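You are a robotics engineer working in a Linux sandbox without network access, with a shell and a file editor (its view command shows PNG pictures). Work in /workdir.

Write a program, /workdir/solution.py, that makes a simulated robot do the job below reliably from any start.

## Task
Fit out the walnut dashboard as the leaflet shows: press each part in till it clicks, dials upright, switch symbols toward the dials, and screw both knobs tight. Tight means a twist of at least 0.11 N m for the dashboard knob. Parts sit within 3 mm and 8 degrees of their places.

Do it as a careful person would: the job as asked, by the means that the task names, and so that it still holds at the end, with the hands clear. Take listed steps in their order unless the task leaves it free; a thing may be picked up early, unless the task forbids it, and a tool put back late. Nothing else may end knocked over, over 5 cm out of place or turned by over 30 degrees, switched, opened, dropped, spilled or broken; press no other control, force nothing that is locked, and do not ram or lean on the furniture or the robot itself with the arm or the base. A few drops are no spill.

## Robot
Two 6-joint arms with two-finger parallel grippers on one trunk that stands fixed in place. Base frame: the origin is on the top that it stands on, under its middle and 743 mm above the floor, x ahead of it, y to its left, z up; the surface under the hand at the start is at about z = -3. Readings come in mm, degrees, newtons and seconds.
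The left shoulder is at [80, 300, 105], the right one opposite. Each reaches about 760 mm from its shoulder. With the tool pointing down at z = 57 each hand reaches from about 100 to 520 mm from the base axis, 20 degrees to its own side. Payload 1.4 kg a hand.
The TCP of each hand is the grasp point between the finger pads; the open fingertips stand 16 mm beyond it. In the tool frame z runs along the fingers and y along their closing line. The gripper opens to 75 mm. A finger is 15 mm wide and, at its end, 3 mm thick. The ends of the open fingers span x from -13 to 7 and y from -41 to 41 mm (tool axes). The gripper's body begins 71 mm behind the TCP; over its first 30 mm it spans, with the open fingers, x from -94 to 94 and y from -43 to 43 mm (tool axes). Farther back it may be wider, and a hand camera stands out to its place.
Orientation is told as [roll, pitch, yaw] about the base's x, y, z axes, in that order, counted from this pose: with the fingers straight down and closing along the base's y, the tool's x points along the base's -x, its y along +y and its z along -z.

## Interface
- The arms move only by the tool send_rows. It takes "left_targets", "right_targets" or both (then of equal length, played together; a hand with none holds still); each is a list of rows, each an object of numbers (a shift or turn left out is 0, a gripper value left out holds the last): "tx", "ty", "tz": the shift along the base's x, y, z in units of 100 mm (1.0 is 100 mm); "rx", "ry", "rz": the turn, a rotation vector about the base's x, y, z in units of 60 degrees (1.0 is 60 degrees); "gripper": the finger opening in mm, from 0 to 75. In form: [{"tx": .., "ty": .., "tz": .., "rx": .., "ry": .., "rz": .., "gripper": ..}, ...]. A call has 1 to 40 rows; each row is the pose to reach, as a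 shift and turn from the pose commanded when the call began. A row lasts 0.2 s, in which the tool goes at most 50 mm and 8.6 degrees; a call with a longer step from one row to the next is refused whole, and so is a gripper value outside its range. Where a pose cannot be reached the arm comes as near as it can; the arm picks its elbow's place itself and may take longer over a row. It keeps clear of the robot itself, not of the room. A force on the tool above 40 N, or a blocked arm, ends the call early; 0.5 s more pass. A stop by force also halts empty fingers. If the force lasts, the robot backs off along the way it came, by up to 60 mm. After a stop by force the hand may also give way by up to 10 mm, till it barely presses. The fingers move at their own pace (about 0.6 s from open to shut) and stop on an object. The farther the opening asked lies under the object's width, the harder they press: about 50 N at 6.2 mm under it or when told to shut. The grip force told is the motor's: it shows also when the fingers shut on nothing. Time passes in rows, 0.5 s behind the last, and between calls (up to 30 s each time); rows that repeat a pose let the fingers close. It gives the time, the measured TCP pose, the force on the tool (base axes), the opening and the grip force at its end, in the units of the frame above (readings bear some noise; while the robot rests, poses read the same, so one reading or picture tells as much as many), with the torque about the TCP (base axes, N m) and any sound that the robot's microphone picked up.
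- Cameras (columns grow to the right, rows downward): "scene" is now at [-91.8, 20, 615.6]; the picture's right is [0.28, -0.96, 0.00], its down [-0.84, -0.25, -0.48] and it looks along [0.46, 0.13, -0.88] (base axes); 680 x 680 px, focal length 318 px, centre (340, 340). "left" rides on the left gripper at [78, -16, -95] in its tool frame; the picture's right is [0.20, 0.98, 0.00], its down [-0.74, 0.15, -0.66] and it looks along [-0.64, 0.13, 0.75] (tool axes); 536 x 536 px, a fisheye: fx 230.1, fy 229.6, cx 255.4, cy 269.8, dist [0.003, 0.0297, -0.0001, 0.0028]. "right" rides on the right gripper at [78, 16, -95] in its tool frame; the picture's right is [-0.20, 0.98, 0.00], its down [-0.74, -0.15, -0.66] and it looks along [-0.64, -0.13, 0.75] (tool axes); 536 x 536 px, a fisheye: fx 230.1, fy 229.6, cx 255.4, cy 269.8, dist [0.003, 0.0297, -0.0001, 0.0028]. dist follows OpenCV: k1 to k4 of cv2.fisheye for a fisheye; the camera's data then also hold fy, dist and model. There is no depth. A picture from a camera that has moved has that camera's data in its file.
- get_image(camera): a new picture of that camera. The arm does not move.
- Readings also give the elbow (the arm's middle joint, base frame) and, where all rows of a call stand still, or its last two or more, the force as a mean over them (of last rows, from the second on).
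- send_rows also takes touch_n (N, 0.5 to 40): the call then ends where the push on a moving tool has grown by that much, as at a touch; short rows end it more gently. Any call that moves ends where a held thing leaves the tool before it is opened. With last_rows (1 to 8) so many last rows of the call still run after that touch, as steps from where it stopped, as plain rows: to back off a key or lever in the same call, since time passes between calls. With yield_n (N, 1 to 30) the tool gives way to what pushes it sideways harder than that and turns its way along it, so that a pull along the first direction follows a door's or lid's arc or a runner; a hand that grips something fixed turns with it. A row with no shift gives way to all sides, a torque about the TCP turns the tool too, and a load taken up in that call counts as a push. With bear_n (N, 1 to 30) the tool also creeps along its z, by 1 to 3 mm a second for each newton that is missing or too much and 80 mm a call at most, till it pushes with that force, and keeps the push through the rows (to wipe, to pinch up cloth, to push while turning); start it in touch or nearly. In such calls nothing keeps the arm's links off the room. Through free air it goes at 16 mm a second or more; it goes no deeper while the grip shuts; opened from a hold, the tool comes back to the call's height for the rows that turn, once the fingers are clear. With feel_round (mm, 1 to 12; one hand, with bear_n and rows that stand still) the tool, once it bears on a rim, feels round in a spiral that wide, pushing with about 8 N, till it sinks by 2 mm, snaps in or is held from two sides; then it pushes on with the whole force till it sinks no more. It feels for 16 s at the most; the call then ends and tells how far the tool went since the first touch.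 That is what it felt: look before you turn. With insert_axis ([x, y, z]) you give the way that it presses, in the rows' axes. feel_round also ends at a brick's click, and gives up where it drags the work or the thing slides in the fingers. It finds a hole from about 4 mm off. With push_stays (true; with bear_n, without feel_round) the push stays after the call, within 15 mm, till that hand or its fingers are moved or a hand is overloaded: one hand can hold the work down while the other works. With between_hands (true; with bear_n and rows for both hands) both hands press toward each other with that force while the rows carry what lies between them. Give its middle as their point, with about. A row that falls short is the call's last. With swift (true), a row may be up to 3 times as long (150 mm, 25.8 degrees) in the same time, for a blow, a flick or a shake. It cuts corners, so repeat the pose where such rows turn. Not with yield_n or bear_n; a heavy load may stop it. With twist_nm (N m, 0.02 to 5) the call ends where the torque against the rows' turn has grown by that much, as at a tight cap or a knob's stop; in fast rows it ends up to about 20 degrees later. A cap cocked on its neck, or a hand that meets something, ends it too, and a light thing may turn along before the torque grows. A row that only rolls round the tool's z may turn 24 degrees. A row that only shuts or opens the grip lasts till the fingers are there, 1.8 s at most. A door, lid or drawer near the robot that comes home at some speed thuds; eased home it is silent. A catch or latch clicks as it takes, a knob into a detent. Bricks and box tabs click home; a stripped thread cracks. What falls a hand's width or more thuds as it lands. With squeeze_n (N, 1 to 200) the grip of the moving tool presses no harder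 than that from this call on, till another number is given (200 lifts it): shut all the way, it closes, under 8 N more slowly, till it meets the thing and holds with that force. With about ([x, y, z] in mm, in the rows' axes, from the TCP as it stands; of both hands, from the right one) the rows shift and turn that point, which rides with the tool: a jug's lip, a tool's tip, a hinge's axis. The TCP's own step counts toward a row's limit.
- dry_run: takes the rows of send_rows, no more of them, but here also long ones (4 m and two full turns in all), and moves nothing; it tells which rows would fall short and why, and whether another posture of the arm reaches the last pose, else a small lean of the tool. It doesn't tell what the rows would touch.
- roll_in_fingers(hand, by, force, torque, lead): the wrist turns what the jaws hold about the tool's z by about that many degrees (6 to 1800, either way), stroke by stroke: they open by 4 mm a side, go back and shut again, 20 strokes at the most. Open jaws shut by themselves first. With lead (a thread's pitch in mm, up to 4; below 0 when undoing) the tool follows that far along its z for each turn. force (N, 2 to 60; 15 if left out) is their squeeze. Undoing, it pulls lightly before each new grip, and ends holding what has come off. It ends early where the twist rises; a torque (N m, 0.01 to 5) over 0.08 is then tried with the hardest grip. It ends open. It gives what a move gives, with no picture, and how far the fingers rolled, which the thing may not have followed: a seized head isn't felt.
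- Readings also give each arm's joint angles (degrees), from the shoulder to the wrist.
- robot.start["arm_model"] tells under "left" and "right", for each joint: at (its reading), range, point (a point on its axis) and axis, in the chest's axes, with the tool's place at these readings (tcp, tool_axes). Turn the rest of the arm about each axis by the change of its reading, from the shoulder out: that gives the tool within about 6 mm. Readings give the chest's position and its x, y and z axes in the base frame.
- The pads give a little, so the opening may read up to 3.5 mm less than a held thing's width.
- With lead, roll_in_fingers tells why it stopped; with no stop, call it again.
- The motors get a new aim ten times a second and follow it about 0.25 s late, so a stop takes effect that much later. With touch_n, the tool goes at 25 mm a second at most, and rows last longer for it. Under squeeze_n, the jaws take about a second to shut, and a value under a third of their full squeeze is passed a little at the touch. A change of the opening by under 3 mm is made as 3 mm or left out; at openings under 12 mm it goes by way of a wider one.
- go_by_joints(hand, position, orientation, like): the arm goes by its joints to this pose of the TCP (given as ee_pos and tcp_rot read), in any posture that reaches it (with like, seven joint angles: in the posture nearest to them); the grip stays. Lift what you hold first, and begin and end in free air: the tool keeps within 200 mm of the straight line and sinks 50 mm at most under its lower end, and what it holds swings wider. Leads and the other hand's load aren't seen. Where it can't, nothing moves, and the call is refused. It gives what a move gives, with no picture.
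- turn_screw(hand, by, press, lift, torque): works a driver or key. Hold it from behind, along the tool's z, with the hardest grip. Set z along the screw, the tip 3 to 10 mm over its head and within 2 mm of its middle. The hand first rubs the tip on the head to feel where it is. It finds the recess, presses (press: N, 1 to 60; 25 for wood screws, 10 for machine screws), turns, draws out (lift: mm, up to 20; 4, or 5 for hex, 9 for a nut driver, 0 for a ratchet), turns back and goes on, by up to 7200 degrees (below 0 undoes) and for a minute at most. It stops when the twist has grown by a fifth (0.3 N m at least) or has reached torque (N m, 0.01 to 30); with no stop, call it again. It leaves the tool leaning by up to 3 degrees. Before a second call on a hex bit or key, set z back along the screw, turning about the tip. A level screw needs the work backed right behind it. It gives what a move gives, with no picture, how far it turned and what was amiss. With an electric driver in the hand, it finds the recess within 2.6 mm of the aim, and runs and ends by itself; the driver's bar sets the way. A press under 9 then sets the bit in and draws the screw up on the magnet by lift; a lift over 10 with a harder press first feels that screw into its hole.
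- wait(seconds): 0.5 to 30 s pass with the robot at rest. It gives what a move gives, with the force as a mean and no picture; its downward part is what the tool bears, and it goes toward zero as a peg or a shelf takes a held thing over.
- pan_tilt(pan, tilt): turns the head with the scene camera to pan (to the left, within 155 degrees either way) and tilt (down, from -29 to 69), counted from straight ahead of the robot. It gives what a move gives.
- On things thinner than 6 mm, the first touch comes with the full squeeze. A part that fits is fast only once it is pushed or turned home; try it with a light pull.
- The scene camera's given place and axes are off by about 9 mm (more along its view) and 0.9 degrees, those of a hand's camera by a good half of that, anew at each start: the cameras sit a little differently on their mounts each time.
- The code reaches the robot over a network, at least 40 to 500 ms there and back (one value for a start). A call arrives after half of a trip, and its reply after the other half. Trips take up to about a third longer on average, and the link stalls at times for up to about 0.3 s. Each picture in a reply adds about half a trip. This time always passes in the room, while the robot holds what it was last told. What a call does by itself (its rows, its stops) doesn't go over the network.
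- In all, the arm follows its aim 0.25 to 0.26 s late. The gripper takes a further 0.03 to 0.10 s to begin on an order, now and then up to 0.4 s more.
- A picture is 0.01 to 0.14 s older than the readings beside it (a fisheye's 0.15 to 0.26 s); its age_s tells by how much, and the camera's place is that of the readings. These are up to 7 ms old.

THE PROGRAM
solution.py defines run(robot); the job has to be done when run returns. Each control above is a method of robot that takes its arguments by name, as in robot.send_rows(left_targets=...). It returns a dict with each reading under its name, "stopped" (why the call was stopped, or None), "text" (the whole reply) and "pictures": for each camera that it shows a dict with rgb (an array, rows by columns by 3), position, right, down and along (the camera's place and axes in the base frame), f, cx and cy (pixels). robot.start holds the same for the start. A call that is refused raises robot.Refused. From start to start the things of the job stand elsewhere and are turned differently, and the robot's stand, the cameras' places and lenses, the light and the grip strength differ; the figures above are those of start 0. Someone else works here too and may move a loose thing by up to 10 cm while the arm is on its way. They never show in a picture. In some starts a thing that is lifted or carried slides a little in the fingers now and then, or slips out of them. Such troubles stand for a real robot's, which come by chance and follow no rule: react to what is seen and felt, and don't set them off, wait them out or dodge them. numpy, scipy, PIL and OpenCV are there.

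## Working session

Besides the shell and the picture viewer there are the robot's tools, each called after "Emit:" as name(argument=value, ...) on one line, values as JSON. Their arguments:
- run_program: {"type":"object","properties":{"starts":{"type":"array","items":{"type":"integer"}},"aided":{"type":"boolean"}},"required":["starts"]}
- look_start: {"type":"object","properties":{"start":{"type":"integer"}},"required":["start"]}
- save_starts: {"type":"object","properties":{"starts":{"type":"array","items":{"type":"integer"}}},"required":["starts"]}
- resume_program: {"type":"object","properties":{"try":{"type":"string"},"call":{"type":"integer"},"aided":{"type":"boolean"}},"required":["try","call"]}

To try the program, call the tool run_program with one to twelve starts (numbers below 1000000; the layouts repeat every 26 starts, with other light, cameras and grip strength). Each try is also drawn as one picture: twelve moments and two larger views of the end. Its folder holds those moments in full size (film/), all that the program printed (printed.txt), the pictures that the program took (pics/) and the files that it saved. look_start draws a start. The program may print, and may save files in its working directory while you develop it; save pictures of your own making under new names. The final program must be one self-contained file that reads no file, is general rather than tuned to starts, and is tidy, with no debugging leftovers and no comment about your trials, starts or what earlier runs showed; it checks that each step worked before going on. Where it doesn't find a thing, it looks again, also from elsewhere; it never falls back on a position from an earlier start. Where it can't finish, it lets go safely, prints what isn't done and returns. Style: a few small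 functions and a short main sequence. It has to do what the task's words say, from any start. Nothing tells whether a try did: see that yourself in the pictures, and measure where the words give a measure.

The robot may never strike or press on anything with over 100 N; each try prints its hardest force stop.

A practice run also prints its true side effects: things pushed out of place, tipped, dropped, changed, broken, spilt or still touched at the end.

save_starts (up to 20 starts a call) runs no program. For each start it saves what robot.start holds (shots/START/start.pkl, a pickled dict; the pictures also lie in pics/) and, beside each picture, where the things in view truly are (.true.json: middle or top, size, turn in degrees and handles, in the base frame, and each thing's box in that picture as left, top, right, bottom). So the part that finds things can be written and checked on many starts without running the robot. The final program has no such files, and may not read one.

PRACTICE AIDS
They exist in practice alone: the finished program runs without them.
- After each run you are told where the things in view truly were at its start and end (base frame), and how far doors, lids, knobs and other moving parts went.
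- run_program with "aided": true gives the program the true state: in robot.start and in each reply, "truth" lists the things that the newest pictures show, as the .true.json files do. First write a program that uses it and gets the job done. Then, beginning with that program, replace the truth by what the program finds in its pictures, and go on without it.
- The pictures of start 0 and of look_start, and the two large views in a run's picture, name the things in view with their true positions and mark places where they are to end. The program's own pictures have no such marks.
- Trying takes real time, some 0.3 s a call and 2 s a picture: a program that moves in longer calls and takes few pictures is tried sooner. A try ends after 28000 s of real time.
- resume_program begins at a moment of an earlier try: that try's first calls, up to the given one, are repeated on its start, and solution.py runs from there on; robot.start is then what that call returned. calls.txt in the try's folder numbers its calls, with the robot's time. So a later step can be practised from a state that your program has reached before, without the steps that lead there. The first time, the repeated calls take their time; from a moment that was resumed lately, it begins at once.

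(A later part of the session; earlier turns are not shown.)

```bash
cd /workdir; ls; ls dev | head -150; wc -l dev/src/*.py; df -h . | tail -1; cat dev/build.sh; cat dev/m7.py
```

```text
__pycache__
dev
pics
runs
shots
solution.py
start0
v
L005_start11.pkl
L005_start5.pkl
L006_start11.pkl
L006_start5.pkl
S_007_start0.pkl
S_007_start10.pkl
S_007_start11.pkl
S_007_start5.pkl
S_011_start1.pkl
S_011_start12.pkl
S_011_start13.pkl
S_011_start2.pkl
S_011_start4.pkl
S_011_start6.pkl
S_011_start7.pkl
S_011_start8.pkl
S_011_start9.pkl
arm0.py
ba1.py
ba2.py
ba3.py
ba4.py
ba5.py
ba_005_start11.pkl
ba_005_start5.pkl
build.sh
cal0.py
cal1.py
cal2.py
calx.pkl
data.py
e1.py
e10.py
e11.py
e2.py
e3.py
e4.py
e5.py
e6.py
e7.py
e8.py
e9.py
ed.py
exp1.py
exp2.py
fake.py
finds0.pkl
finds1.pkl
full.py
harness.py
jt.py
keep.npz
keep2.pkl
keepfit.pkl
kin0.py
lab.pkl
leaf.npy
leaf.py
leaflets.pkl
lib.py
m1.py
m10.py
m11.py
m2.py
m3.py
m4.py
m5.py
m6.py
m7.py
m8.py
m9.py
mont.py
moved.py
o.py
o1
o2
path.py
plot.py
pm.py
res.sh
show.py
src
src_old1
src_old2
src_old3
src_old4
summ.py
t0.py
t1.py
t10.py
t11.py
t12.py
t13.py
t14.py
t15.py
t16.py
t17.py
t18.py
t19.py
t2.py
t20.py
t21.py
t22.py
t23.py
t24.py
t25.py
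t26.py
t27.py
t28.py
t29.py
t3.py
t30.py
t31.py
t32.py
t33.py
t34.py
t35.py
t36.py
t37.py
t38.py
t39.py
t4.py
t40.py
t41.py
t42.py
t43.py
t44.py
t45.py
t46.py
t47.py
t48.py
t49.py
t5.py
t50.py
t51.py
t52.py
t53.py
t54.py
t55.py
t56.py
t57.py
t58.py
t59.py
t6.py
t60.py
t61.py
t62.py
t63.py
t64.py
t65.py
   98 dev/src/10_geometry.py
   84 dev/src/20_shapes.py
  107 dev/src/25_parts.py
  210 dev/src/30_arm.py
  126 dev/src/40_view.py
  200 dev/src/50_finding.py
  297 dev/src/60_cell.py
  176 dev/src/70_planning.py
  363 dev/src/80_skills.py
   84 dev/src/90_main.py
 1745 total
/dev/vda        252G   24G   58G  29% /
#!/bin/bash
# build.sh main.py : dev build
cd /workdir/dev; cat src/*.py harness.py "$@" > ../solution.py; python -m py_compile ../solution.py && wc -l ../solution.py
real_run = run


def run(robot):
    robot = Spy(robot)
    try:
        real_run(robot)
    finally:
        dump((CELL[0] if CELL else None, robot.log), 'state.pkl')
        print('calls', robot.n, 'pictures', robot.pics, 'cpu', int(time.process_time()), 't', robot.log[-1][3].get('t'))
```

```bash
cd /workdir/dev/src; cat 10_geometry.py 20_shapes.py 25_parts.py 30_arm.py
```

```text
"""Fit out the walnut dashboard: dials, vents, lamps, switches, lighter, knobs.

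Lengths are in mm and angles in radians; a pose is a 4 x 4 matrix in the base frame.
"""
import collections
import contextlib
import itertools

import cv2
import numpy as np
from scipy import ndimage, optimize
from scipy.spatial.transform import Rotation

DEG = np.pi / 180
X, Y, Z = range(3)
inv, norm = np.linalg.inv, np.linalg.norm


# ---------------------------------------------------------------- geometry

def shift(x=0.0, y=0.0, z=0.0):
    p = np.stack(np.broadcast_arrays(x, y, z), -1)
    pose = np.tile(np.eye(4), p.shape[:-1] + (1, 1))
    pose[..., :3, 3] = p
    return pose


def turn(axis, angle):
    i, j = (axis + 1) % 3, (axis + 2) % 3
    pose = np.tile(np.eye(4), np.shape(angle) + (1, 1))
    pose[..., i, i] = pose[..., j, j] = np.cos(angle)
    pose[..., j, i] = np.sin(angle)
    pose[..., i, j] = -np.sin(angle)
    return pose


def nudge(v):
    """The pose of a shift v[:3] and a rotation vector v[3:]."""
    pose = shift(*v[:3])
    pose[:3, :3] = cv2.Rodrigues(np.array(v[3:], float))[0]
    return pose


def carry(pose, points):
    """Points (n x 3, or a single one) moved by one pose or by each of many."""
    points = np.asarray(points, float)
    if points.ndim == 1:
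        return pose[..., :3, :3] @ points + pose[..., :3, 3]
    return points @ np.swapaxes(pose[..., :3, :3], -1, -2) + pose[..., None, :3, 3]


def rotvec(a, b):
    """The turn from pose b to pose a, in base axes."""
    return Rotation.from_matrix(a[..., :3, :3] @ np.swapaxes(b[..., :3, :3], -1, -2)).as_rotvec()


def grid(*axes):
    return np.array(list(itertools.product(*axes)), float)


def wrap(angle):
    return (angle + np.pi) % (2 * np.pi) - np.pi


# ---------------------------------------------------------------- the arm's chain

LOW = DEG * np.array([-148, -88, 2, -88, -88, -118])
HIGH = DEG * np.array([148, 118, 175, 88, 88, 118])
UPPER_ARM, FOREARM, WRIST, ELBOW_BEND = 264.0, 252.3, 74.0, 13.77 * DEG
STRETCHED = ELBOW_BEND + 12 * DEG  # the straightest elbow that is planned with
TOOL = np.array([44.0, 0.0, 166.3])


def chain(base, q):
    """The frames of the six links and of the tool at joint angles q."""
    q = np.moveaxis(q, -1, 0)
    steps = [base @ turn(Z, q[0]), shift(20) @ turn(Y, q[1]),
             shift(z=UPPER_ARM) @ turn(Y, q[2] - ELBOW_BEND),
             shift(z=FOREARM) @ turn(Y, q[3] + ELBOW_BEND),
             shift(z=WRIST) @ turn(X, q[4]), turn(Z, q[5]), shift(*TOOL)]
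    return list(itertools.accumulate(steps, np.matmul))


def solve(base, pose):
    """The joint angles for a tool pose; where it is too far away, the arm stays a little short of straight."""
    x, y, z = np.moveaxis(carry(pose, -TOOL) - base[:3, 3], -1, 0)
    heading = np.arctan2(y, x)
    m = turn(Z, -heading) @ pose
    pitch = np.arctan2(m[..., 0, 2], m[..., 2, 2]) % (2 * np.pi)
    r, h = np.hypot(x, y) - 20 - WRIST * np.sin(pitch), z - WRIST * np.cos(pitch)
    c = np.clip((r * r + h * h - UPPER_ARM ** 2 - FOREARM ** 2) / (2 * UPPER_ARM * FOREARM), -1, np.cos(9 * DEG))
    bend = np.arccos(c)
    lift = np.arctan2(r, h) - np.arctan2(FOREARM * np.sin(bend), UPPER_ARM + FOREARM * c)
    elbow = bend + ELBOW_BEND
    return np.stack([heading, lift, elbow, pitch - lift - elbow, -np.arcsin(np.clip(m[..., 1, 2], -1, 1)),
                     np.arctan2(m[..., 1, 0], m[..., 1, 1])], -1)


# ---------------------------------------------------------------- the gripper

DOWN = turn(Y, np.pi)
OPEN = 75.0
PINCH, FINGERTIP = np.array([1.0, 0.0, 11.5]), np.array([2.0, 0.0, 16.0])  # where parts are held and pressed
# A finger's cross-sections in the tool frame: z, x of its back edge, thickness.
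FINGER = np.array([(16, -4, 2), (0, -16, 5.5), (-20, -34, 10.5), (-38, -59, 17), (-58, -91, 24), (-75, -91, 24)])
FINGER_FRONT = 7.0
# Balls that fill a finger (x, y from its pad, z, radius) and the rest of the hand (x, y, z, radius).
FINGER_BALLS = np.array([(4.5, 1.5, 14, 2), (-2, 1.5, 14, 2), (4, 2.5, 6, 3), (-8, 2.5, 5, 3), (3, 4, -5, 4.5),
                         (-15, 4, -7, 4.5), (1, 6, -20, 7), (-28, 6, -22, 6), (-2, 9, -38, 10), (-46, 8, -39, 9),
                         (-4, 11, -57, 13), (-34, 11, -57, 13), (-64, 11, -54, 12), (-82, 7, -59, 10),
                         (-82, 18, -59, 10)])
HAND_BALLS = np.array([(x, y, -77, 14) for x in (-84, -44, -4) for y in (-31, 0, 31)]
                      + [(-44, 0, z, 32) for z in (-105, -140, -175)]
                      + [(-82, 0, -98, 18), (10, 5, -122, 10), (45, 10, -119, 10)])


# The robot keeps a wider hull clear of itself: the rims of the open fingers, whatever their opening, and the camera.
RIM = np.array([(6, 39, 16, 3.5), (5, 45, -13, 5), (4, 62, -55, 6), (-11, 44, -63, 23), (-87, 56, -57, 12),
                (-30, 43, -30, 14), (-10, 39, 17, 3)])
HULL = np.vstack([*np.linspace(RIM, np.roll(RIM, 1, 0), 4, endpoint=False)])
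HULL = np.vstack([HULL, HULL * [1, -1, 1, 1], (86, 18, -103, 12.5), (99, 15, -109, 6), (90, 27, -110, 11),
                  (-86, 0, -85, 15), (-44, 0, -150, 25)])


def hand_balls(width, side):
    """Balls (x, y, z, radius) that fill the hand and its camera, in the tool frame."""
    finger = FINGER_BALLS + [0, width / 2, 0, 0]
    return np.vstack([finger, finger * [1, -1, 1, 1], HAND_BALLS * [1, -side, 1, 1], [(89, -19 * side, -108, 21)]])


def finger_pieces(width):
    """The corners of convex pieces that make up both fingers."""
    return [np.array([(x, sign * (width / 2 + y), z) for z, back, thickness in pair
                      for x, y in ((back, 0), (FINGER_FRONT, 0), (FINGER_FRONT, thickness), (back, thickness))])
            for sign in (-1, 1) for pair in zip(FINGER, FINGER[1:])]


# ---------------------------------------------------------------- the dashboard

# The panel's frame: on its top, x to the right along the rows, y toward the dials.
PANEL_HALF, PANEL_HEIGHT, BENCH_HALF = (235, 95), 72.0, (585, 360)
LABELS = np.array([(x, 17, 0) for x in (-114, -38, 38, 114)] + [(x, -21, 0) for x in (-50, 0, 50)]
                  + [(x, -78, 0) for x in (-100, -50, 0, 50, 100)] + [(x, -68, 0) for x in (-200, -148, 190)], float)
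LABEL_SIZE = np.array([30, 7.5])
STUDS, STUD_HEIGHT = [(-200, -44), (-148, -44)], 13.0
LEAFLET_HALF, LEAFLET_LENGTH, LEAFLET_LEAN = 210, 308, 30 * DEG
# The leaflet's nine drawings: middle, width, height and slant in degrees.
DRAWINGS = [(-135, 233, 112, 45, -10), (-1, 223, 96, 39, -10), (134, 221, 93, 37, -10),
            (-132, 131, 128, 54, -10), (0, 138, 102, 42, -10), (109, 141, 84, 51, -8),
            (-109, 45, 82, 52, -6), (0, 58, 111, 46, -10), (134, 54, 120, 48, 0)]


class Box:
    """An obstacle: a box about the origin of its pose, its upright edges rounded."""

    def __init__(self, pose, half, rounding=0.0):
        self.pose, self.half, self.rounding = pose, np.array(half, float), rounding

    def distance(self, points):
        p = abs(carry(inv(self.pose), points)) - self.half
        x, y, z = p[..., 0] + self.rounding, p[..., 1] + self.rounding, p[..., 2]
        side = np.hypot(np.maximum(x, 0), np.maximum(y, 0)) + np.minimum(np.maximum(x, y), 0) - self.rounding
        return np.hypot(np.maximum(side, 0), np.maximum(z, 0)) + np.minimum(np.maximum(side, z), 0)

    def blocks(self, eye, points):
        """Whether the box lies between the eye and each point."""
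        a, b = carry(inv(self.pose), eye), carry(inv(self.pose), points)
        near, far = np.sort([(sign * self.half - a) / (b - a + 1e-9) for sign in (-1, 1)], 0)
        return np.maximum(near.max(-1), 0) < np.minimum(far.min(-1), 1)


def clearance(centres, radii, boxes):
    """The least gap between any ball and any box, for each set of balls (up to 60 mm)."""
    gap = np.full(centres.shape[:-1], 60.0)
    for box in boxes:
        extent = abs(box.pose[:3, :3]) @ box.half + 60 + radii.max()
        near = ((abs(centres[..., 0] - box.pose[0, 3]) < extent[0]) & (abs(centres[..., 1] - box.pose[1, 3]) < extent[1])
                & (abs(centres[..., 2] - box.pose[2, 3]) < extent[2]))
        gap[near] = np.minimum(gap[near], box.distance(centres[near]) - np.broadcast_to(radii, gap.shape)[near])
    return gap.min(-1)


# ---------------------------------------------------------------- the parts

BLACK, PAINT, CREAM, METAL, STEEL = range(5)
TELLING = np.array([1, 1, 1, 0.4, 0.3])  # how much each finish counts; metal mirrors what is round it


class Shape:
    """A body stacked along z from rings: (z, half width, finish up to the next ring).

    z = 0 rests on the panel once the part is home. With oblong, it has corners and is that much longer in y.
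    """

    def __init__(self, name, rings, rests, oblong=None):
        self.name, self.oblong = name, oblong
        self.z, self.r, finishes = np.array(rings, float).T
        self.bottom, self.top = self.z[0], self.z[-1]
        self.half = np.array([self.r.max(), self.r.max() + (oblong or 0), (self.top - self.bottom) / 2])
        self.middle = np.array([0, 0, self.bottom + self.half[2]])
        radius = norm(self.half[:2]) if oblong else self.half[0] + 2
        self.balls = np.array([(0, 0, self.bottom + radius / 2, radius), (0, 0, self.top - radius / 2, radius)])
        cuts = np.ceil(np.hypot(np.diff(self.z), np.diff(self.r)) / 4)
        steps = np.concatenate([i + np.arange(n) / n for i, n in enumerate(cuts)] + [[len(cuts)]])
        z, r = (np.interp(steps, np.arange(len(rings)), column)[:, None] for column in (self.z, self.r))
        x, y = np.cos(np.arange(41) * np.pi / 20), np.sin(np.arange(41) * np.pi / 20)
        if oblong:
            x, y = [x, y] / np.maximum(abs(x), abs(y))
        self.mesh(np.stack([r * x, (r + (oblong or 0)) * y, z + 0 * x], -1), finishes[steps[:-1].astype(int)])
        poses = [turn(Y, tilt * DEG) @ turn(Z, spin * DEG) @ shift(*-self.middle) for tilt, spin in rests]
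        self.rests = [shift(z=-carry(pose, self.edges)[:, 2].min()) @ pose for pose in poses]

    def mesh(self, corners, finishes):
        """Facets with their areas and finishes, and the edges between each two of them."""
        a, b, c, d = corners[:-1, :-1], corners[:-1, 1:], corners[1:, 1:], corners[1:, :-1]
        self.facets, self.areas = (a + b + c + d).reshape(-1, 3) / 4, np.cross(c - a, d - b).reshape(-1, 3) / 2
        self.finishes = np.repeat(finishes, a.shape[1]).astype(int)
        self.streaky = (self.finishes >= METAL) & (abs(self.areas[:, 2]) < norm(self.areas, axis=1) / 3)
        index = np.arange(len(self.facets)).reshape(a.shape[:2])
        self.edges = np.concatenate([b + c, (c + d)[:-1]]).reshape(-1, 3) / 2
        self.spans = np.concatenate([c - b, (c - d)[:-1]]).reshape(-1, 3)
        self.between = np.stack([np.r_[index, index[:-1]].ravel(), np.r_[np.roll(index, -1, 1), index[1:]].ravel()])

    def exposed(self, points, eye):
        """Whether the body leaves the line from each point to the eye free."""
        rays = (eye - points) / norm(eye - points, axis=1, keepdims=True)
        x, y, z = (points + rays * np.array([1, 2, 4, 7, 10, 14, 19, 25, 32, 40])[:, None, None]).T
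        r = np.maximum(abs(x), abs(y) - self.oblong) if self.oblong else np.hypot(x, y)
        return (r > np.interp(z, self.z, self.r, 0, 0) - 0.4).all(1)

    def aspect(self, eye):
        """What an eye sees: the outlines' edges, and the facets with their apparent areas."""
        rays = eye - self.facets
        areas = (self.areas * rays).sum(1) / norm(rays, axis=1)
        looks = np.where(areas > 0, self.finishes, -1)[self.between]
        edges, facets = np.flatnonzero(looks[0] != looks[1]), np.flatnonzero(areas > 0)[::2]
        facets = facets[self.exposed(self.facets[facets], eye)]
        return edges[self.exposed(self.edges[edges], eye)], facets, 2 * areas[facets]


def bezelled(body, rim):
    return [(-34, 0, body), (-34, 24.2, body), (-32, 25.8, body), (0, 25.8, rim), (0, 28.6, rim), (9.7, 28.6, rim)]


# Rests are (tilt, spin) in degrees; the first is how the part is delivered.
DIAL = Shape("dial", bezelled(PAINT, METAL) + [(9.7, 24.3, BLACK), (9.7, 18.1, PAINT), (9.7, 13.8, BLACK), (9.7, 0, BLACK)],
             [(0, 0), (85, 0), (180, 0)])
VENT = Shape("vent", bezelled(BLACK, BLACK) + [(9.7, 5, METAL), (9.7, 0, METAL)], [(0, 0), (85, 0), (180, 0)])
LAMP = Shape("lamp", [(-21.5, 0, BLACK), (-21.5, 3.9, BLACK), (-19.5, 5.9, BLACK), (0, 5.9, METAL), (0, 9, METAL),
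                      (2.3, 9, METAL), (2.3, 8.6, PAINT), (10, 8.3, PAINT), (13, 7.3, PAINT), (13.5, 5, PAINT),
                      (13.5, 0, PAINT)], [(90, 0), (79, 0), (0, 0), (180, 0)])
SWITCH = Shape("switch", [(-25, 0, BLACK), (-25, 9.4, BLACK), (0, 9.8, PAINT), (0, 12.4, PAINT), (7.9, 12.4, PAINT),
                          (7.9, 8.8, PAINT), (11.8, 8.8, PAINT), (11.8, 0, PAINT)],
               [(84, 0), (83, 90), (0, 0), (180, 0)], oblong=4.4)
LIGHTER = Shape("lighter", [(-25.7, 0, STEEL), (-25.7, 9.8, STEEL), (-24, 10.4, STEEL), (0, 10.4, METAL), (0, 13.3, METAL),
                            (15.5, 12.5, METAL), (15.5, 8.1, BLACK), (16, 8.1, BLACK), (16, 0, BLACK)],
                [(83, 0), (0, 0), (180, 0)])
KNOB = Shape("knob", [(0, 0, BLACK), (0, 7.85, BLACK), (11.2, 7.85, BLACK), (12.7, 13.5, BLACK), (23.2, 13.8, BLACK),
                      (25.7, 11.4, BLACK), (25.8, 8.25, CREAM), (25.8, 0, CREAM)], [(0, 0), (90, 0), (180, 0)])
BLOCK = Shape("block", [(0, 0, PAINT), (0, 20, PAINT), (26, 20, PAINT), (26, 0, PAINT)], [(0, 0)], 50)

HUES = {"red": (0, 13), "wooden": (27, 11), "yellow": (47, 11), "green": (135, 35), "blue": (220, 30)}
# The leaflet's steps: shape, colour and place on the panel.
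JOBS = [(DIAL, "yellow", -114, 54), (DIAL, "blue", -38, 54), (DIAL, "green", 38, 54), (DIAL, "red", 114, 54),
        (VENT, "black", -190, 54), (VENT, "black", 190, 54),
        (LAMP, "green", -50, -5), (LAMP, "red", 0, -5), (LAMP, "blue", 50, -5),
        (SWITCH, "white", -100, -52), (SWITCH, "blue", -50, -52), (SWITCH, "red", 0, -52),
        (SWITCH, "green", 50, -52), (SWITCH, "yellow", 100, -52), (LIGHTER, "chrome", 190, -44),
        (KNOB, "black", *STUDS[0]), (KNOB, "black", *STUDS[1])]


class Part:
    def __init__(self, shape, colour, *place):
        self.shape, self.colour, self.place = shape, colour, place
        self.name = f"{colour} {shape.name}"
        self.pose = None
        self.decoys, self.mishaps = [], []  # places where it was looked for in vain; tool poses at its setbacks
        self.presses_left = 0  # once it sits in its hole
        self.pinch_limit = AWKWARD  # where a pinch costs more than this, it is shoved out of its corner first
        self.carried = self.done = False

    def centre(self):
        return carry(self.pose, self.shape.middle)

    def box(self):
        shape = self.shape
        return Box(self.pose @ shift(*shape.middle), shape.half, 0 if shape.oblong else shape.half[0])


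# ---------------------------------------------------------------- an arm

# The spread of what calibration finds: joint zeros, camera shift and turn, base shift and lean.
ERROR_SPREAD = np.r_[DEG * np.array([1, 0.7, 0.7, 2, 2, 2]), [6] * 3, [0.5 * DEG] * 3, [8, 8, 4], [1.2 * DEG] * 2]
SAG = DEG * np.array([0, 1.7, 0.3, 2.1, 2.6, 0]) / 1000  # per mm of the hand's lever
WRIST_PLAY, BASE_PLAY = DEG * np.array([0, 0, 0, 0.1, 0.14, 0]), 0.11 * DEG


class Setback(Exception):
    """A step did not work; the part has to be looked for and tried again."""


class Arm:
    def __init__(self, robot, name):
        self.robot, self.name = robot, name
        model, picture = robot.start["arm_model"][name], robot.start["pictures"][name]
        self.base = shift(*model["point"][0][:2], round(robot.start["chest position"][2]) + model["point"][1][2])
        self.side = np.sign(self.base[1, 3])
        self.errors = np.zeros(len(ERROR_SPREAD))
        self.held, self.hold = None, None
        self.clicks, self.q = 0, None
        self.note(robot.start)
        self.aim, self.aim_known = self.read_pose, False
        self.lens, self.grey = Lens(picture), np.float32(150)
        self.mount = inv(self.read_pose) @ camera_pose(picture)
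        self.rest = DEG * np.array([25 * self.side, -35, 110, 60, 0, 0])

    def note(self, reply):
        self.reply = reply
        roll, pitch, yaw = DEG * np.array(reply[self.name + "_tcp_rot"])
        self.read_pose = shift(*reply[self.name + "_ee_pos"]) @ turn(Z, yaw) @ turn(Y, pitch) @ turn(X, roll) @ DOWN
        self.width = reply[self.name + "_width"]
        self.force = np.array(reply[self.name + "_wrist_force"])
        self.follow(self.read_pose)

    def follow(self, read_pose):
        """Take the joint angles from a reading; the first link trails its motor by the gear's play."""
        q = solve(self.base, read_pose)
        if self.q is not None:
            q[0] = np.clip(self.q[0], q[0] - BASE_PLAY, q[0] + BASE_PLAY)
        self.q = q

    # The calibrated model.

    def sag(self, q):
        links = chain(self.base, q)
        weight = carry(links[5], [5, 0, 70])
        lever = np.stack([np.cross(weight - link[..., :3, 3], link[..., :3, axis])[..., 2]
                          for link, axis in zip(links, (Z, Y, Y, Y, X, Z))], -1)
        return SAG * lever + WRIST_PLAY * np.tanh(lever / 8)

    def true_base(self):
        return self.base @ nudge(np.r_[self.errors[12:], 0])

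    def true_mount(self):
        return shift(*self.errors[6:9]) @ self.mount @ nudge(np.r_[0, 0, 0, self.errors[9:12]])

    def links(self, q):
        return chain(self.true_base(), q + self.errors[:6] + self.sag(q))

    def tool(self):
        return self.links(self.q)[-1]

    def aimed(self):
        return self.links(solve(self.base, self.aim))[-1]

    def angles(self, pose):
        """The angles to command for a true tool pose."""
        q = solve(np.eye(4), inv(self.true_base()) @ pose) - self.errors[:6]
        return q - self.sag(q)

    def joints(self, pose, spare=2 * DEG):
        """The same, but NaN where the arm cannot take the pose."""
        q = self.angles(pose)
        fits = ((q > LOW + spare) & (q < HIGH - spare)).all(-1) & (q[..., 2] > STRETCHED + spare)
        return np.where(fits[..., None], q, np.nan)

    def balls(self, q, width, laden=True):
        """Centres and radii of balls that fill the hand, its load and the arm from the elbow on."""
        links = self.links(q)
        sets = [(links[6], hand_balls(width, self.side)),
                (links[3], np.array([(-70, 0, WRIST, 42), (0, 0, 0, 45), (-45, 0, 25, 35)])),
                (links[2], np.array([(-25, 0, z, 48) for z in (0, 65, 130, 190)]))]
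        if laden and self.held:
            sets.append((links[6] @ self.hold, self.held.shape.balls))
        return np.concatenate([carry(link, b[:, :3]) for link, b in sets], -2), np.concatenate([b[:, 3] for _, b in sets])

    def boxes(self, q=None):
        """Boxes round the shoulder, the upper arm, the forearm and the hand."""
        links = self.links(self.q if q is None else q)
        return [Box(self.true_base() @ shift(z=-30), (42, 42, 72), 42),
                Box(links[1] @ shift(z=UPPER_ARM / 2), (40, 45, UPPER_ARM / 2 + 30), 30),
                Box(links[2] @ shift(-25, 0, FOREARM / 2), (50, 50, FOREARM / 2 + 45), 30),
                Box(links[6] @ shift(0, 0, -110), (115, 60, 126), 30)]

    def self_gap(self, q):
        """The hand's gap to what the robot keeps it from, or the wrist's to the zone over the shoulder."""
        links, hull = chain(self.base, q), HULL * [1, -self.side, 1, 1]
        opposite = shift(y=-2 * self.base[1, 3]) @ self.base
        mounts = [Box(base @ shift(0, y, -100), (depth, 42, 50), 38)
                  for base in (self.base, opposite) for y, depth in ((-68, 42), (0, 38), (68, 42))]
        post = [Box(np.eye(4), (52, 52, 45), 52), Box(shift(14) @ turn(Y, -25 * DEG), (51, 22, 250), 13)]
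        gaps = [clearance(carry(links[6], hull[:, :3]), hull[:, 3], mounts + post) - 3,
                (inv(links[0]) @ links[4])[..., 0, 3] - 70]
        true_links, resting = self.links(q), chain(opposite, self.rest * [-1, 1, 1, 1, 1, 1])
        for upper, hand, margin in ((links, links, 3), (true_links, true_links, -4), (resting, links, 7)):
            x, y, z = carry(inv(upper[1]) @ hand[6], hull[:, :3]).T
            for back, length, radius in ((7, 39, 50), (4, UPPER_ARM, 36)):
                away = np.sqrt((x + back) ** 2 + y ** 2 + (z - np.clip(z, -5, length)) ** 2).T
                gaps.append((away - hull[:, 3]).min(-1) - radius - margin)
        return np.min(gaps, 0)

    # Moves.

    def call(self, control, **arguments):
        """Run one of the robot's controls. False if the hand is not aimed where rows told it to go."""
        try:
            reply = getattr(self.robot, control)(**arguments)
        except self.robot.Refused as refusal:
            raise Setback(f"{control} was refused: {refusal}") from refusal
        self.note(reply)
        self.clicks += "snap" in reply["text"] or "click" in reply["text"]
        if control != "send_rows" or reply["stopped"] or "out of reach" in reply["text"]:
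            self.aim, self.aim_known = self.read_pose, False
            return False
        return True

    def send(self, poses, gripper=None, **options):
        """Command poses as rows, and a moment to come to rest. False if the call ended early."""
        poses = [*poses, poses[-1], poses[-1]]
        for first in range(0, len(poses), 40):
            batch = np.array(poses[first:first + 40])
            steps = np.c_[(batch - self.aim)[:, :3, 3] / 100, rotvec(batch, self.aim) / (60 * DEG)]
            rows = [dict(zip(("tx", "ty", "tz", "rx", "ry", "rz"), step)) for step in steps.tolist()]
            if gripper is not None:
                rows[0]["gripper"] = float(np.clip(gripper, 0, OPEN))
            arrived = self.call("send_rows", **{self.name + "_targets": rows}, **options)
            if arrived:
                self.aim = batch[-1]
            if self.held and self.width < 6:
                raise Setback("it slipped out of the fingers")
            if not arrived:
                return False
        return True

    def resync(self):
        """In free air, make the commanded pose known again. The robot refuses this close to itself; then it has to wait."""
        aim = self.read_pose
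        with contextlib.suppress(Setback):
            self.call("go_by_joints", hand=self.name, position=self.reply[self.name + "_ee_pos"],
                      orientation=self.reply[self.name + "_tcp_rot"])
            self.aim, self.aim_known = aim, True

    def sweep(self, stations, gripper=None, pace=1.0):
        """Go through joint stations, easing in and out."""
        if not self.aim_known:
            self.resync()
        stations = np.vstack([solve(self.base, self.aim), *stations])
        q = np.concatenate([np.linspace(a, b, 200) for a, b in zip(stations, stations[1:])])
        poses = chain(self.base, q)[-1]
        effort = np.r_[0, np.cumsum(np.maximum(norm(np.diff(poses[:, :3, 3], axis=0), axis=1) / 42,
                                               norm(rotvec(poses[1:], poses[:-1]), axis=1) / (7.2 * DEG)))] / pace
        count = int(effort[-1]) + 3
        speed = np.minimum(np.minimum(np.arange(count) + 1, count - np.arange(count)), 3)
        marks = np.cumsum(speed) / speed.sum() * effort[-1]
        rows = chain(self.base, np.stack([np.interp(marks, effort, column) for column in q.T], -1))[-1]
        if not self.send(rows, gripper):
            raise Setback("the arm was stopped on its way")

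    def line(self, pose, step=12.0, gripper=None, **options):
        """Aim the true tool straight to a pose, as far as the arm can follow."""
        start = self.aimed() @ shift(*PINCH)
        move, spin = carry(pose, PINCH) - start[:3, 3], start[:3, :3].T @ rotvec(pose, start)
        count = int(max(norm(move) / step, norm(spin) / (5 * DEG))) + 1
        q = self.angles(np.array([shift(*move * t) @ start @ nudge(np.r_[0, 0, 0, spin * t]) @ shift(*-PINCH)
                                  for t in np.arange(1, count + 1) / count]))
        return self.send(chain(self.base, np.clip(q, LOW, HIGH))[-1], gripper, **options)

    def glide(self, x=0.0, y=0.0, z=0.0, **options):
        return self.line(shift(x, y, z) @ self.aimed(), **options)

    def approach(self, pose, point, within):
        """Go to a near pose and work off the joints' friction till a point of the tool is there, within (aside, high)."""
        self.line(pose @ inv(self.tool()) @ self.aimed(), 8)
        for tries_left in range(6, -1, -1):
            tool = self.tool()
            miss, twist = carry(pose, point) - carry(tool, point), rotvec(pose, tool)
            off = np.array([norm(miss[:2]), abs(miss[2])]) > within
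            blocked = norm(miss) > 20 or norm(self.force) > 12
            if not tries_left or blocked or not (off.any() or norm(twist) > 1 * DEG):
                return miss
            pivot = shift(*carry(self.aimed(), point))
            self.line(pivot @ nudge(np.r_[miss * [0.8, 0.8, 0.55], 0.7 * twist]) @ inv(pivot) @ self.aimed())

    def lower(self, pose, point, lag):
        """Let the tool down to a pose, or till it lags that far behind its aim. Gives the height that is left."""
        slack = (carry(self.tool(), point) - carry(self.aimed(), point))[2]
        for _ in range(30):
            miss = carry(pose, point) - carry(self.tool(), point)
            behind = (carry(self.tool(), point) - carry(self.aimed(), point))[2] - slack
            if miss[2] > -1 or behind > lag or not self.glide(*miss[:2] / 2, max(miss[2], -3)):
                break
        if behind > lag:
            self.glide(z=behind)
        return -miss[2]

    def grip(self, opening, **options):
        self.send([self.aim], opening, **options)
```

```bash
cd /workdir/dev/src; cat 40_view.py 50_finding.py
```

```text
# ---------------------------------------------------------------- pictures

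SIGHT = 480.0  # how far off a small part can still be made out


def camera_pose(picture):
    pose = shift(*picture["position"])
    pose[:3, :3] = Rotation.from_matrix(np.c_[picture["right"], picture["down"], picture["along"]]).as_matrix()
    return pose


def sample(image, pixels, how=cv2.INTER_LINEAR):
    """The image's values at an array of (column, row) places."""
    flat = np.asarray(pixels, np.float32).reshape(-1, 2)
    table = np.pad(flat, ((0, 1024 - len(flat) % 1024), (0, 0))).reshape(-1, 1024, 2)
    values = cv2.remap(image, table, None, how).reshape((-1,) + image.shape[2:])
    return values[:len(flat)].reshape(np.shape(pixels)[:-1] + image.shape[2:])


def plane(xs, ys):
    return np.stack(np.broadcast_arrays(xs[None], ys[:, None], 0.0), -1)


def peak(values):
    """The place (between samples) and the height of the maximum along the last axis."""
    i = np.argmax(values[..., 1:-1], -1) + 1
    a, b, c = (np.take_along_axis(values, i[..., None] + k, -1)[..., 0] for k in (-1, 0, 1))
    return i + np.clip(0.5 * (a - c) / np.minimum(a - 2 * b + c, -1e-9), -1, 1), b


class Lens:
    def __init__(self, picture):
        self.focal = np.array([picture["f"], picture["fy"]])
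        self.centre = np.array([picture["cx"], picture["cy"]])
        self.bend = np.r_[picture["dist"][::-1], 1]
        self.shape = picture["rgb"].shape[:2]

    def project(self, points):
        off = np.hypot(points[..., 0], points[..., 1]) + 1e-9
        angle = np.arctan2(off, points[..., 2])
        scale = angle * np.polyval(self.bend, angle ** 2) / off
        return points[..., :2] * scale[..., None] * self.focal + self.centre


def open_field(lens, hands):
    """The pixels that grippers leave free; each is given as its pose before the camera and its opening."""
    free = cv2.circle(np.zeros(lens.shape, np.uint8), lens.centre.round().astype(int).tolist(), 268, 1, -1)
    for pose, width in hands:
        for piece in finger_pieces(width):
            cv2.fillConvexPoly(free, cv2.convexHull(lens.project(carry(pose, piece)).round().astype(np.int32)), 0)
    free[int(lens.project(carry(hands[0][0], [(-90, 0, -62), (7, 0, -62)]))[:, 1].min()):] = 0
    return cv2.erode(free, np.ones((7, 7), np.uint8), borderValue=0)


class View:
    """A picture from a hand's camera, with the camera's pose and what stands in its way."""

    def __init__(self, arm, rgb, screens, hands):
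        self.arm, self.rgb, self.screens, self.q = arm, rgb, screens, arm.q
        self.place()
        self.field = open_field(arm.lens, [(inv(self.camera) @ hand.tool(), hand.width) for hand in hands])

    def place(self, correction=np.eye(4)):
        self.tool = correction @ self.arm.links(self.q)[-1]
        self.camera = self.tool @ self.arm.true_mount()
        return self

    def colours(self, pixels):
        """In units of the table's grey."""
        return sample(self.rgb, pixels) / self.arm.grey

    def project(self, points):
        return self.arm.lens.project(carry(inv(self.camera), points))

    def covers(self, spots):
        return self.shows(spots) & (norm(spots - self.camera[:3, 3], axis=1) < SIGHT)

    def shows(self, points, boxes=()):
        seen = sample(self.field, self.project(points), cv2.INTER_NEAREST) > 0
        for box in [*self.screens, *boxes]:
            seen &= ~box.blocks(self.camera[:3, 3], points)
        return seen


# ---------------------------------------------------------------- calibration marks

def find_labels(view, panel, half):
    """Where the view shows grey name plates on the wood, in the panel's frame."""
    redness = view.rgb[..., 0].astype(np.float32) - view.rgb[..., 2]

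    def look(image, points):
        return sample(image, view.project(carry(panel, points)), cv2.INTER_CUBIC)

    area = plane(np.arange(-half[0], half[0]), np.arange(-half[1], half[1]))
    plate = np.pad(np.zeros((7, 29), np.float32), ((3, 3), (6, 6)), constant_values=1)
    likeness = cv2.matchTemplate(look(redness, area), plate, cv2.TM_CCOEFF_NORMED)
    found = []
    for row, column in np.argwhere((likeness > 0.65) & (likeness == ndimage.maximum_filter(likeness, (11, 31)))):
        centre = area[row + 6, column + 20]
        patch = look(redness, centre + plane(np.arange(-80, 81) / 4, np.arange(-30, 31) / 4))
        ends = []
        for profile in (patch[22:39].mean(0), patch[:, 36:125].mean(1)):
            slope, middle = ndimage.gaussian_filter1d(profile, 3, order=1), len(profile) // 2
            ends.append([peak(-slope[middle::-1]), peak(slope[middle:])])
        reach, contrast = np.moveaxis(ends, -1, 0)
        rim = centre + grid([-17.5, 0, 17.5], [-5.5, 5.5], [0])
        if ((abs(reach.sum(1) / 4 / LABEL_SIZE - 1) < [0.2, 0.35]).all() and contrast.min() > 0.6
                and look(view.rgb, rim).max() < 240 and look(redness, rim).min() > 12):
            found.append(centre + np.r_[(reach[:, 1] - reach[:, 0]) / 8, 0])
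    return np.reshape(found, (-1, 3))


def name_labels(points):
    """For found plates, the index of each in LABELS (or -1), from their pattern alone."""
    seen, known = points @ [1, 1j, 0], LABELS @ [1, 1j, 0]
    i, j, k, m = np.indices((len(seen), len(seen), len(known), len(known))).reshape(4, -1)
    scale = (known[k] - known[m]) / (seen[i] - seen[j] + 1e-9)
    keep = (abs(scale - 1) < 0.3) & (k < m)
    if keep.any():
        misses = abs((scale[keep, None] * (seen - seen[i[keep], None]) + known[k[keep], None])[..., None] - known)
        best = misses[np.maximum(0, 1 - (misses.min(2) / 8) ** 2).sum(1).argmax()]
        if (best.min(1) < 8).sum() >= 8:
            return np.where(best.min(1) < 8, best.argmin(1), -1)
    return np.full(len(seen), -1)


# ---------------------------------------------------------------- finding parts

PITCH = 1.5  # of the grid on which places are tried
RESTING = np.array([3, 3, 0, 0, 0, 0.2])  # the spread of a pose on a level top


def evidence(rgb, colour):
    """From -1 to 1, how much each pixel (1 = the table's grey) looks like each finish."""
    hue, saturation, value = cv2.split(cv2.cvtColor(rgb, cv2.COLOR_RGB2HSV))
    vivid = np.clip((saturation * value / (value + 0.15) - 0.22) / 0.1, -1, 1)
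    black = np.minimum((0.66 - value) / 0.22, -vivid)
    cream = np.minimum((value + 2.5 * (rgb[..., 1] - rgb[..., 2]) - 1.15) / 0.2, (0.4 - saturation) / 0.1)
    paint = cream
    if colour in HUES:
        middle, spread = HUES[colour]
        paint = np.minimum(vivid, (spread - abs((hue - middle + 180) % 360 - 180)) / 3)
    glint = cv2.morphologyEx(value, cv2.MORPH_GRADIENT, np.ones((3, 3))) / 0.15 - 0.5
    grey = np.minimum(0.5 - vivid, 0.7 - black)
    return np.clip([black, paint, cream, np.minimum(glint, grey), np.minimum(0.6, grey)], -1, 1)


def edge_field(rgb):
    """The strength of edges (0 to 1) times the cosine and sine of twice their direction."""
    rgb = cv2.GaussianBlur(np.log(rgb + 0.25), (0, 0), 0.7)
    rows, columns = np.gradient(rgb, axis=(0, 1))
    field = ((rows - 1j * columns) ** 2).mean(-1)
    field /= abs(field) + 0.05 ** 2
    return [field.real, field.imag]


def template(shape, pose, eye):
    """What the eye would see of a shape, cast on the plane z = 0: places, layers, their weights and their worth."""
    def cast(points):
        points = carry(pose, points)
        return (eye + (points - eye) * eye[2] / (eye[2] - points[:, 2:])) @ [1, 1j, 0]

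    edges, facets, areas = shape.aspect(carry(inv(pose), eye))
    areas = areas / 6 * TELLING[shape.finishes[facets]]
    streaks = shape.streaky[facets] & (abs(pose[2, 2]) < 0.5)  # lights show on metal as lines along its axis
    lines = np.vstack([shape.edges[edges], shape.facets[facets[streaks]]])
    spans = cast(lines + np.vstack([shape.spans[edges], np.tile([0, 0, 1], (streaks.sum(), 1))])) - cast(lines)
    lengths = abs(spans[:len(edges)]) * TELLING[shape.finishes[shape.between[:, edges]]].max(0)
    spans = np.exp(2j * np.angle(spans)) * np.r_[lengths, areas[streaks]]
    return (cast(np.vstack([shape.facets[facets], lines, lines])), np.r_[shape.finishes[facets], np.repeat([5, 6], len(lines))],
            np.r_[areas, spans.real, spans.imag], np.r_[areas, lengths, np.zeros(len(lines) + streaks.sum())])


def match(view, part, poses, reach, boxes):
    """How well the view agrees with each pose, shifted over a level grid: the score and its greatest possible value."""
    frame = shift(*carry(poses[0], part.shape.middle))
    if not reach:
        frame[:3, :3] = view.camera[:3, :3]
    size = int(1.5 * norm(part.shape.half) / PITCH) + 4
    area = carry(frame, plane(*[PITCH * np.arange(-size - reach, size + reach + 1)] * 2))
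    rgb, seen = view.colours(view.project(area)), view.shows(area, boxes)
    rgb /= np.clip(np.percentile(np.r_[rgb[seen, 1], 1], 65), 0.65, 1.3)
    layers = (np.array([*evidence(rgb, part.colour), *edge_field(rgb), seen]) * seen).astype(np.float32)
    windows = np.lib.stride_tricks.sliding_window_view(layers, (2 * reach + 1,) * 2, (1, 2))
    results = []
    for pose in inv(frame) @ poses:
        places, kinds, weights, worth = template(part.shape, pose, (inv(frame) @ view.camera)[:3, 3])
        columns, rows = np.clip(np.round(np.array([places.real, places.imag]) / PITCH).astype(int) + size, 0, 2 * size)
        results.append([np.tensordot(np.float32(weights), windows[kinds, rows, columns], 1),
                        np.tensordot(np.float32(worth), windows[-1, rows, columns], 1) + 0.1 * worth.sum()])
    return np.moveaxis(results, 1, 0)


def agreement(views, part, poses, reach, boxes):
    score, most = sum(match(view, part, np.array(poses), reach, boxes) for view in views)
    return score / most if reach else score.ravel() / most.mean()


def edge_misses(view, shape, poses, reach, boxes):
    """Across the first pose's outline: how far the picture's edges and the other poses' outlines lie from it."""
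    edges = shape.aspect(carry(inv(poses[0]), view.camera[:3, 3]))[0]
    edges = edges[view.shows(carry(poses[0], shape.edges[edges]), boxes)]
    pixels = view.project(carry(poses, shape.edges[edges]))
    spans = view.project(carry(poses[0], shape.edges[edges] + shape.spans[edges])) - pixels[0]
    lengths = norm(spans, axis=1) + 1e-9
    normals = spans[:, ::-1] * [1, -1] / lengths[:, None]
    steps = np.arange(-reach - 1, reach + 1.1, 0.5)
    places = pixels[0, :, None] + steps[:, None] * normals[:, None]
    lines = np.mean([view.colours(places + spans[:, None] * side) for side in (-0.33, 0, 0.33)], 0)
    slopes = norm(lines[:, 3:] - lines[:, :-3], axis=-1)
    middles = (steps[3:] + steps[:-3]) / 2
    where, height = peak(slopes * np.exp(-0.7 * (middles / reach) ** 2))
    strengths = np.clip(height / 0.15 - 0.15, 0, 1)
    return ((pixels[1:] - pixels[0]) * normals).sum(-1).T, middles[0] + where / 2, lengths, strengths


def refine(views, shape, pose, spread, axes=np.eye(4), boxes=(), reaches=(5, 4, 3, 2, 2)):
    """Draw a pose onto the pictures' edges, within a spread (3 shifts, 3 turns) along the given axes.

    Gives the pose and the share of its outline that lies on edges.
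    """
    frame = shift(*carry(pose, shape.middle) - axes[:3, 3]) @ axes
    values, share = np.zeros(6), 0.0

    def moved(amounts):
        return frame @ nudge(amounts * spread) @ inv(frame) @ pose

    for reach in reaches:
        poses = np.array([moved(values + step) for step in np.r_[np.zeros((1, 6)), 0.01 * np.eye(6)]])
        found = [edge_misses(view, shape, poses, reach, boxes) for view in views]
        slopes, misses, lengths, strengths = map(np.concatenate, zip(*found))
        slopes, step = slopes / 0.01, np.zeros(6)
        for scale in (reach, reach / 2, reach / 3, reach / 3):
            trusted = slopes.T * lengths * strengths / 8 / (1 + ((misses - slopes @ step) / scale) ** 2)
            step = np.linalg.solve(trusted @ slopes + np.eye(6), trusted @ misses - values)
        values += step
        share = strengths[abs(misses - slopes @ step) < 0.9].sum() / max(len(misses), 20)
    return moved(values), share


def search(views, part, place, rests, reach, boxes=()):
    """The likeliest poses of the part at rest near a place on a level top, each with its agreement (0 to 1)."""
    poses = []
    for rest in rests:
        period = 360 if abs(rest[2, 2]) < 0.9 else 180 if part.shape.oblong else 1
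        poses += list(shift(*place) @ turn(Z, np.arange(0, period, 12) * DEG) @ rest)
    reach = int(reach / PITCH)
    score = agreement(views, part, poses, reach, boxes)
    tops = np.argwhere(score == ndimage.maximum_filter(score, 3))
    tops = tops[np.argsort(-score[tuple(tops.T)])[:4]]
    return [(score[i, y, x], shift(PITCH * (x - reach), PITCH * (y - reach)) @ poses[i]) for i, y, x in tops]


def locate(views, part, place, rests, reach, boxes=()):
    """The agreement (0 to 1) and exact pose of the part near a place."""
    fits = []
    for score, rough in search(views, part, place, rests, reach, boxes):
        for slide in (0, -2, 2) if abs(rough[2, 2]) < 0.9 else [0]:
            pose, share = refine(views, part.shape, shift(*slide * rough[:2, 2]) @ rough, RESTING, boxes=boxes)
            fits.append((0.7 * score + 0.3 * share - 0.08 * (pose[2, 2] < -0.9), pose))
    score, pose = max(fits, key=lambda fit: fit[0])
    seen = max(view.shows(carry(pose, part.shape.facets), boxes).mean() for view in views)
    return score * min(1, seen / (0.4 if part.colour in HUES else 0.8)), pose  # a glimpse tells little but for its hue


def standing_out(views, area, boxes):
    """The places of an area of the table that are not bare in the views."""
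    total, count = 0, 0.3
    for view in views:
        rgb = view.rgb / view.arm.grey
        value = rgb.mean(-1)
        odd = np.clip(np.maximum(np.maximum(np.ptp(rgb, axis=-1) / 0.2 - 0.6, (0.6 - value) / 0.15),
                                 cv2.morphologyEx(value, cv2.MORPH_GRADIENT, np.ones((3, 3))) / 0.2 - 0.6), 0, 1)
        weight = view.shows(area, boxes) * (400 / norm(area - view.camera[:3, 3], axis=-1)) ** 4
        total, count = total + weight * sample(odd, view.project(area)), count + weight
    odd = cv2.GaussianBlur((total / count) ** 2, (0, 0), 2.2)
    return area[(odd > 0.12) & (odd == ndimage.maximum_filter(odd, 7))]


def spot_parts(cell, views, parts, places, rests=slice(None)):
    """Set the poses of those missing parts that the views show near places 10 mm over a level top."""
    missing = [part for part in parts if part.pose is None]
    known, fixed = cell.part_boxes(), cell.fixtures()
    finds = []
    for place in places:
        near = sorted((view for view in views if view.shows(place, known)), key=lambda view: norm(view.camera[:3, 3] - place))
        if not near or any(box.distance(place) < 4 for box in known + fixed):
            continue
        patch = near[0].colours(near[0].project(place + plane(*[np.arange(-30, 30, PITCH)] * 2)))
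        for part in {part.name: part for part in missing}.values():
            if part.colour not in HUES or (evidence(patch, part.colour)[PAINT] > 0).sum() > 10:
                reach = 12 + 0.6 * part.shape.half[1]
                score, pose = locate(near[:3], part, place - [0, 0, 10], part.shape.rests[rests], reach, known)
                doubts = [norm(decoy - place) < 40 for decoy in part.decoys] + [foot.distance(place) < 8 for foot in cell.feet()]
                finds.append((score - 0.08 * sum(doubts), pose, part))
    for score, pose, like in sorted(finds, key=lambda find: -find[0] - 0.25 * (find[2].shape.half[1] > 25)):
        part = next((part for part in missing if part.name == like.name and part.pose is None), None)
        boxes = cell.part_boxes() + fixed
        if part and score > 0.33 and all(box.distance(carry(pose, part.shape.middle)) > 5 for box in boxes):
            part.pose = pose


def dial_top(view, pose):
    """The turn to the top of a dial's face, as a complex number: its coloured arc is open at the bottom."""
    angles = np.arange(0, 360, 2) * DEG
    ring = carry(pose @ turn(Z, angles), [(0, radius, DIAL.top) for radius in (15.7, 16.7, 17.7)])
    chroma = np.ptp(view.colours(view.project(ring)), axis=-1).mean(1) + 1e-6
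    arc = np.clip(3 * chroma / np.percentile(chroma, 60) - 1, 0, 1)
    return 4 * np.mean(arc * np.exp(1j * angles)) * view.shows(ring).all()


def switch_top(view, pose):
    """Above zero if a switch's symbol lies toward its y, else below."""
    face = carry(pose, plane(np.arange(-6, 6.1, 0.5), np.arange(-11, 11.1, 0.5)) + [0, 0, SWITCH.top])
    rgb = view.colours(view.project(face)) + 1e-6
    mark = norm(rgb - np.median(rgb, (0, 1)), axis=-1) / norm(np.median(rgb, (0, 1)))
    return 10 * (mark[-18:].mean() - mark[:18].mean()) * view.shows(face).all()


def facing(views, shape, pose):
    """A standing dial's or switch's pose with its y toward the top of its face, and how clearly that shows."""
    read = dial_top if shape is DIAL else switch_top
    top = sum(read(view, refine([view], shape, pose, RESTING * [1, 1, 0, 0, 0, 0])[0]) for view in views)
    return pose @ turn(Z, np.angle(top)), abs(top)
```

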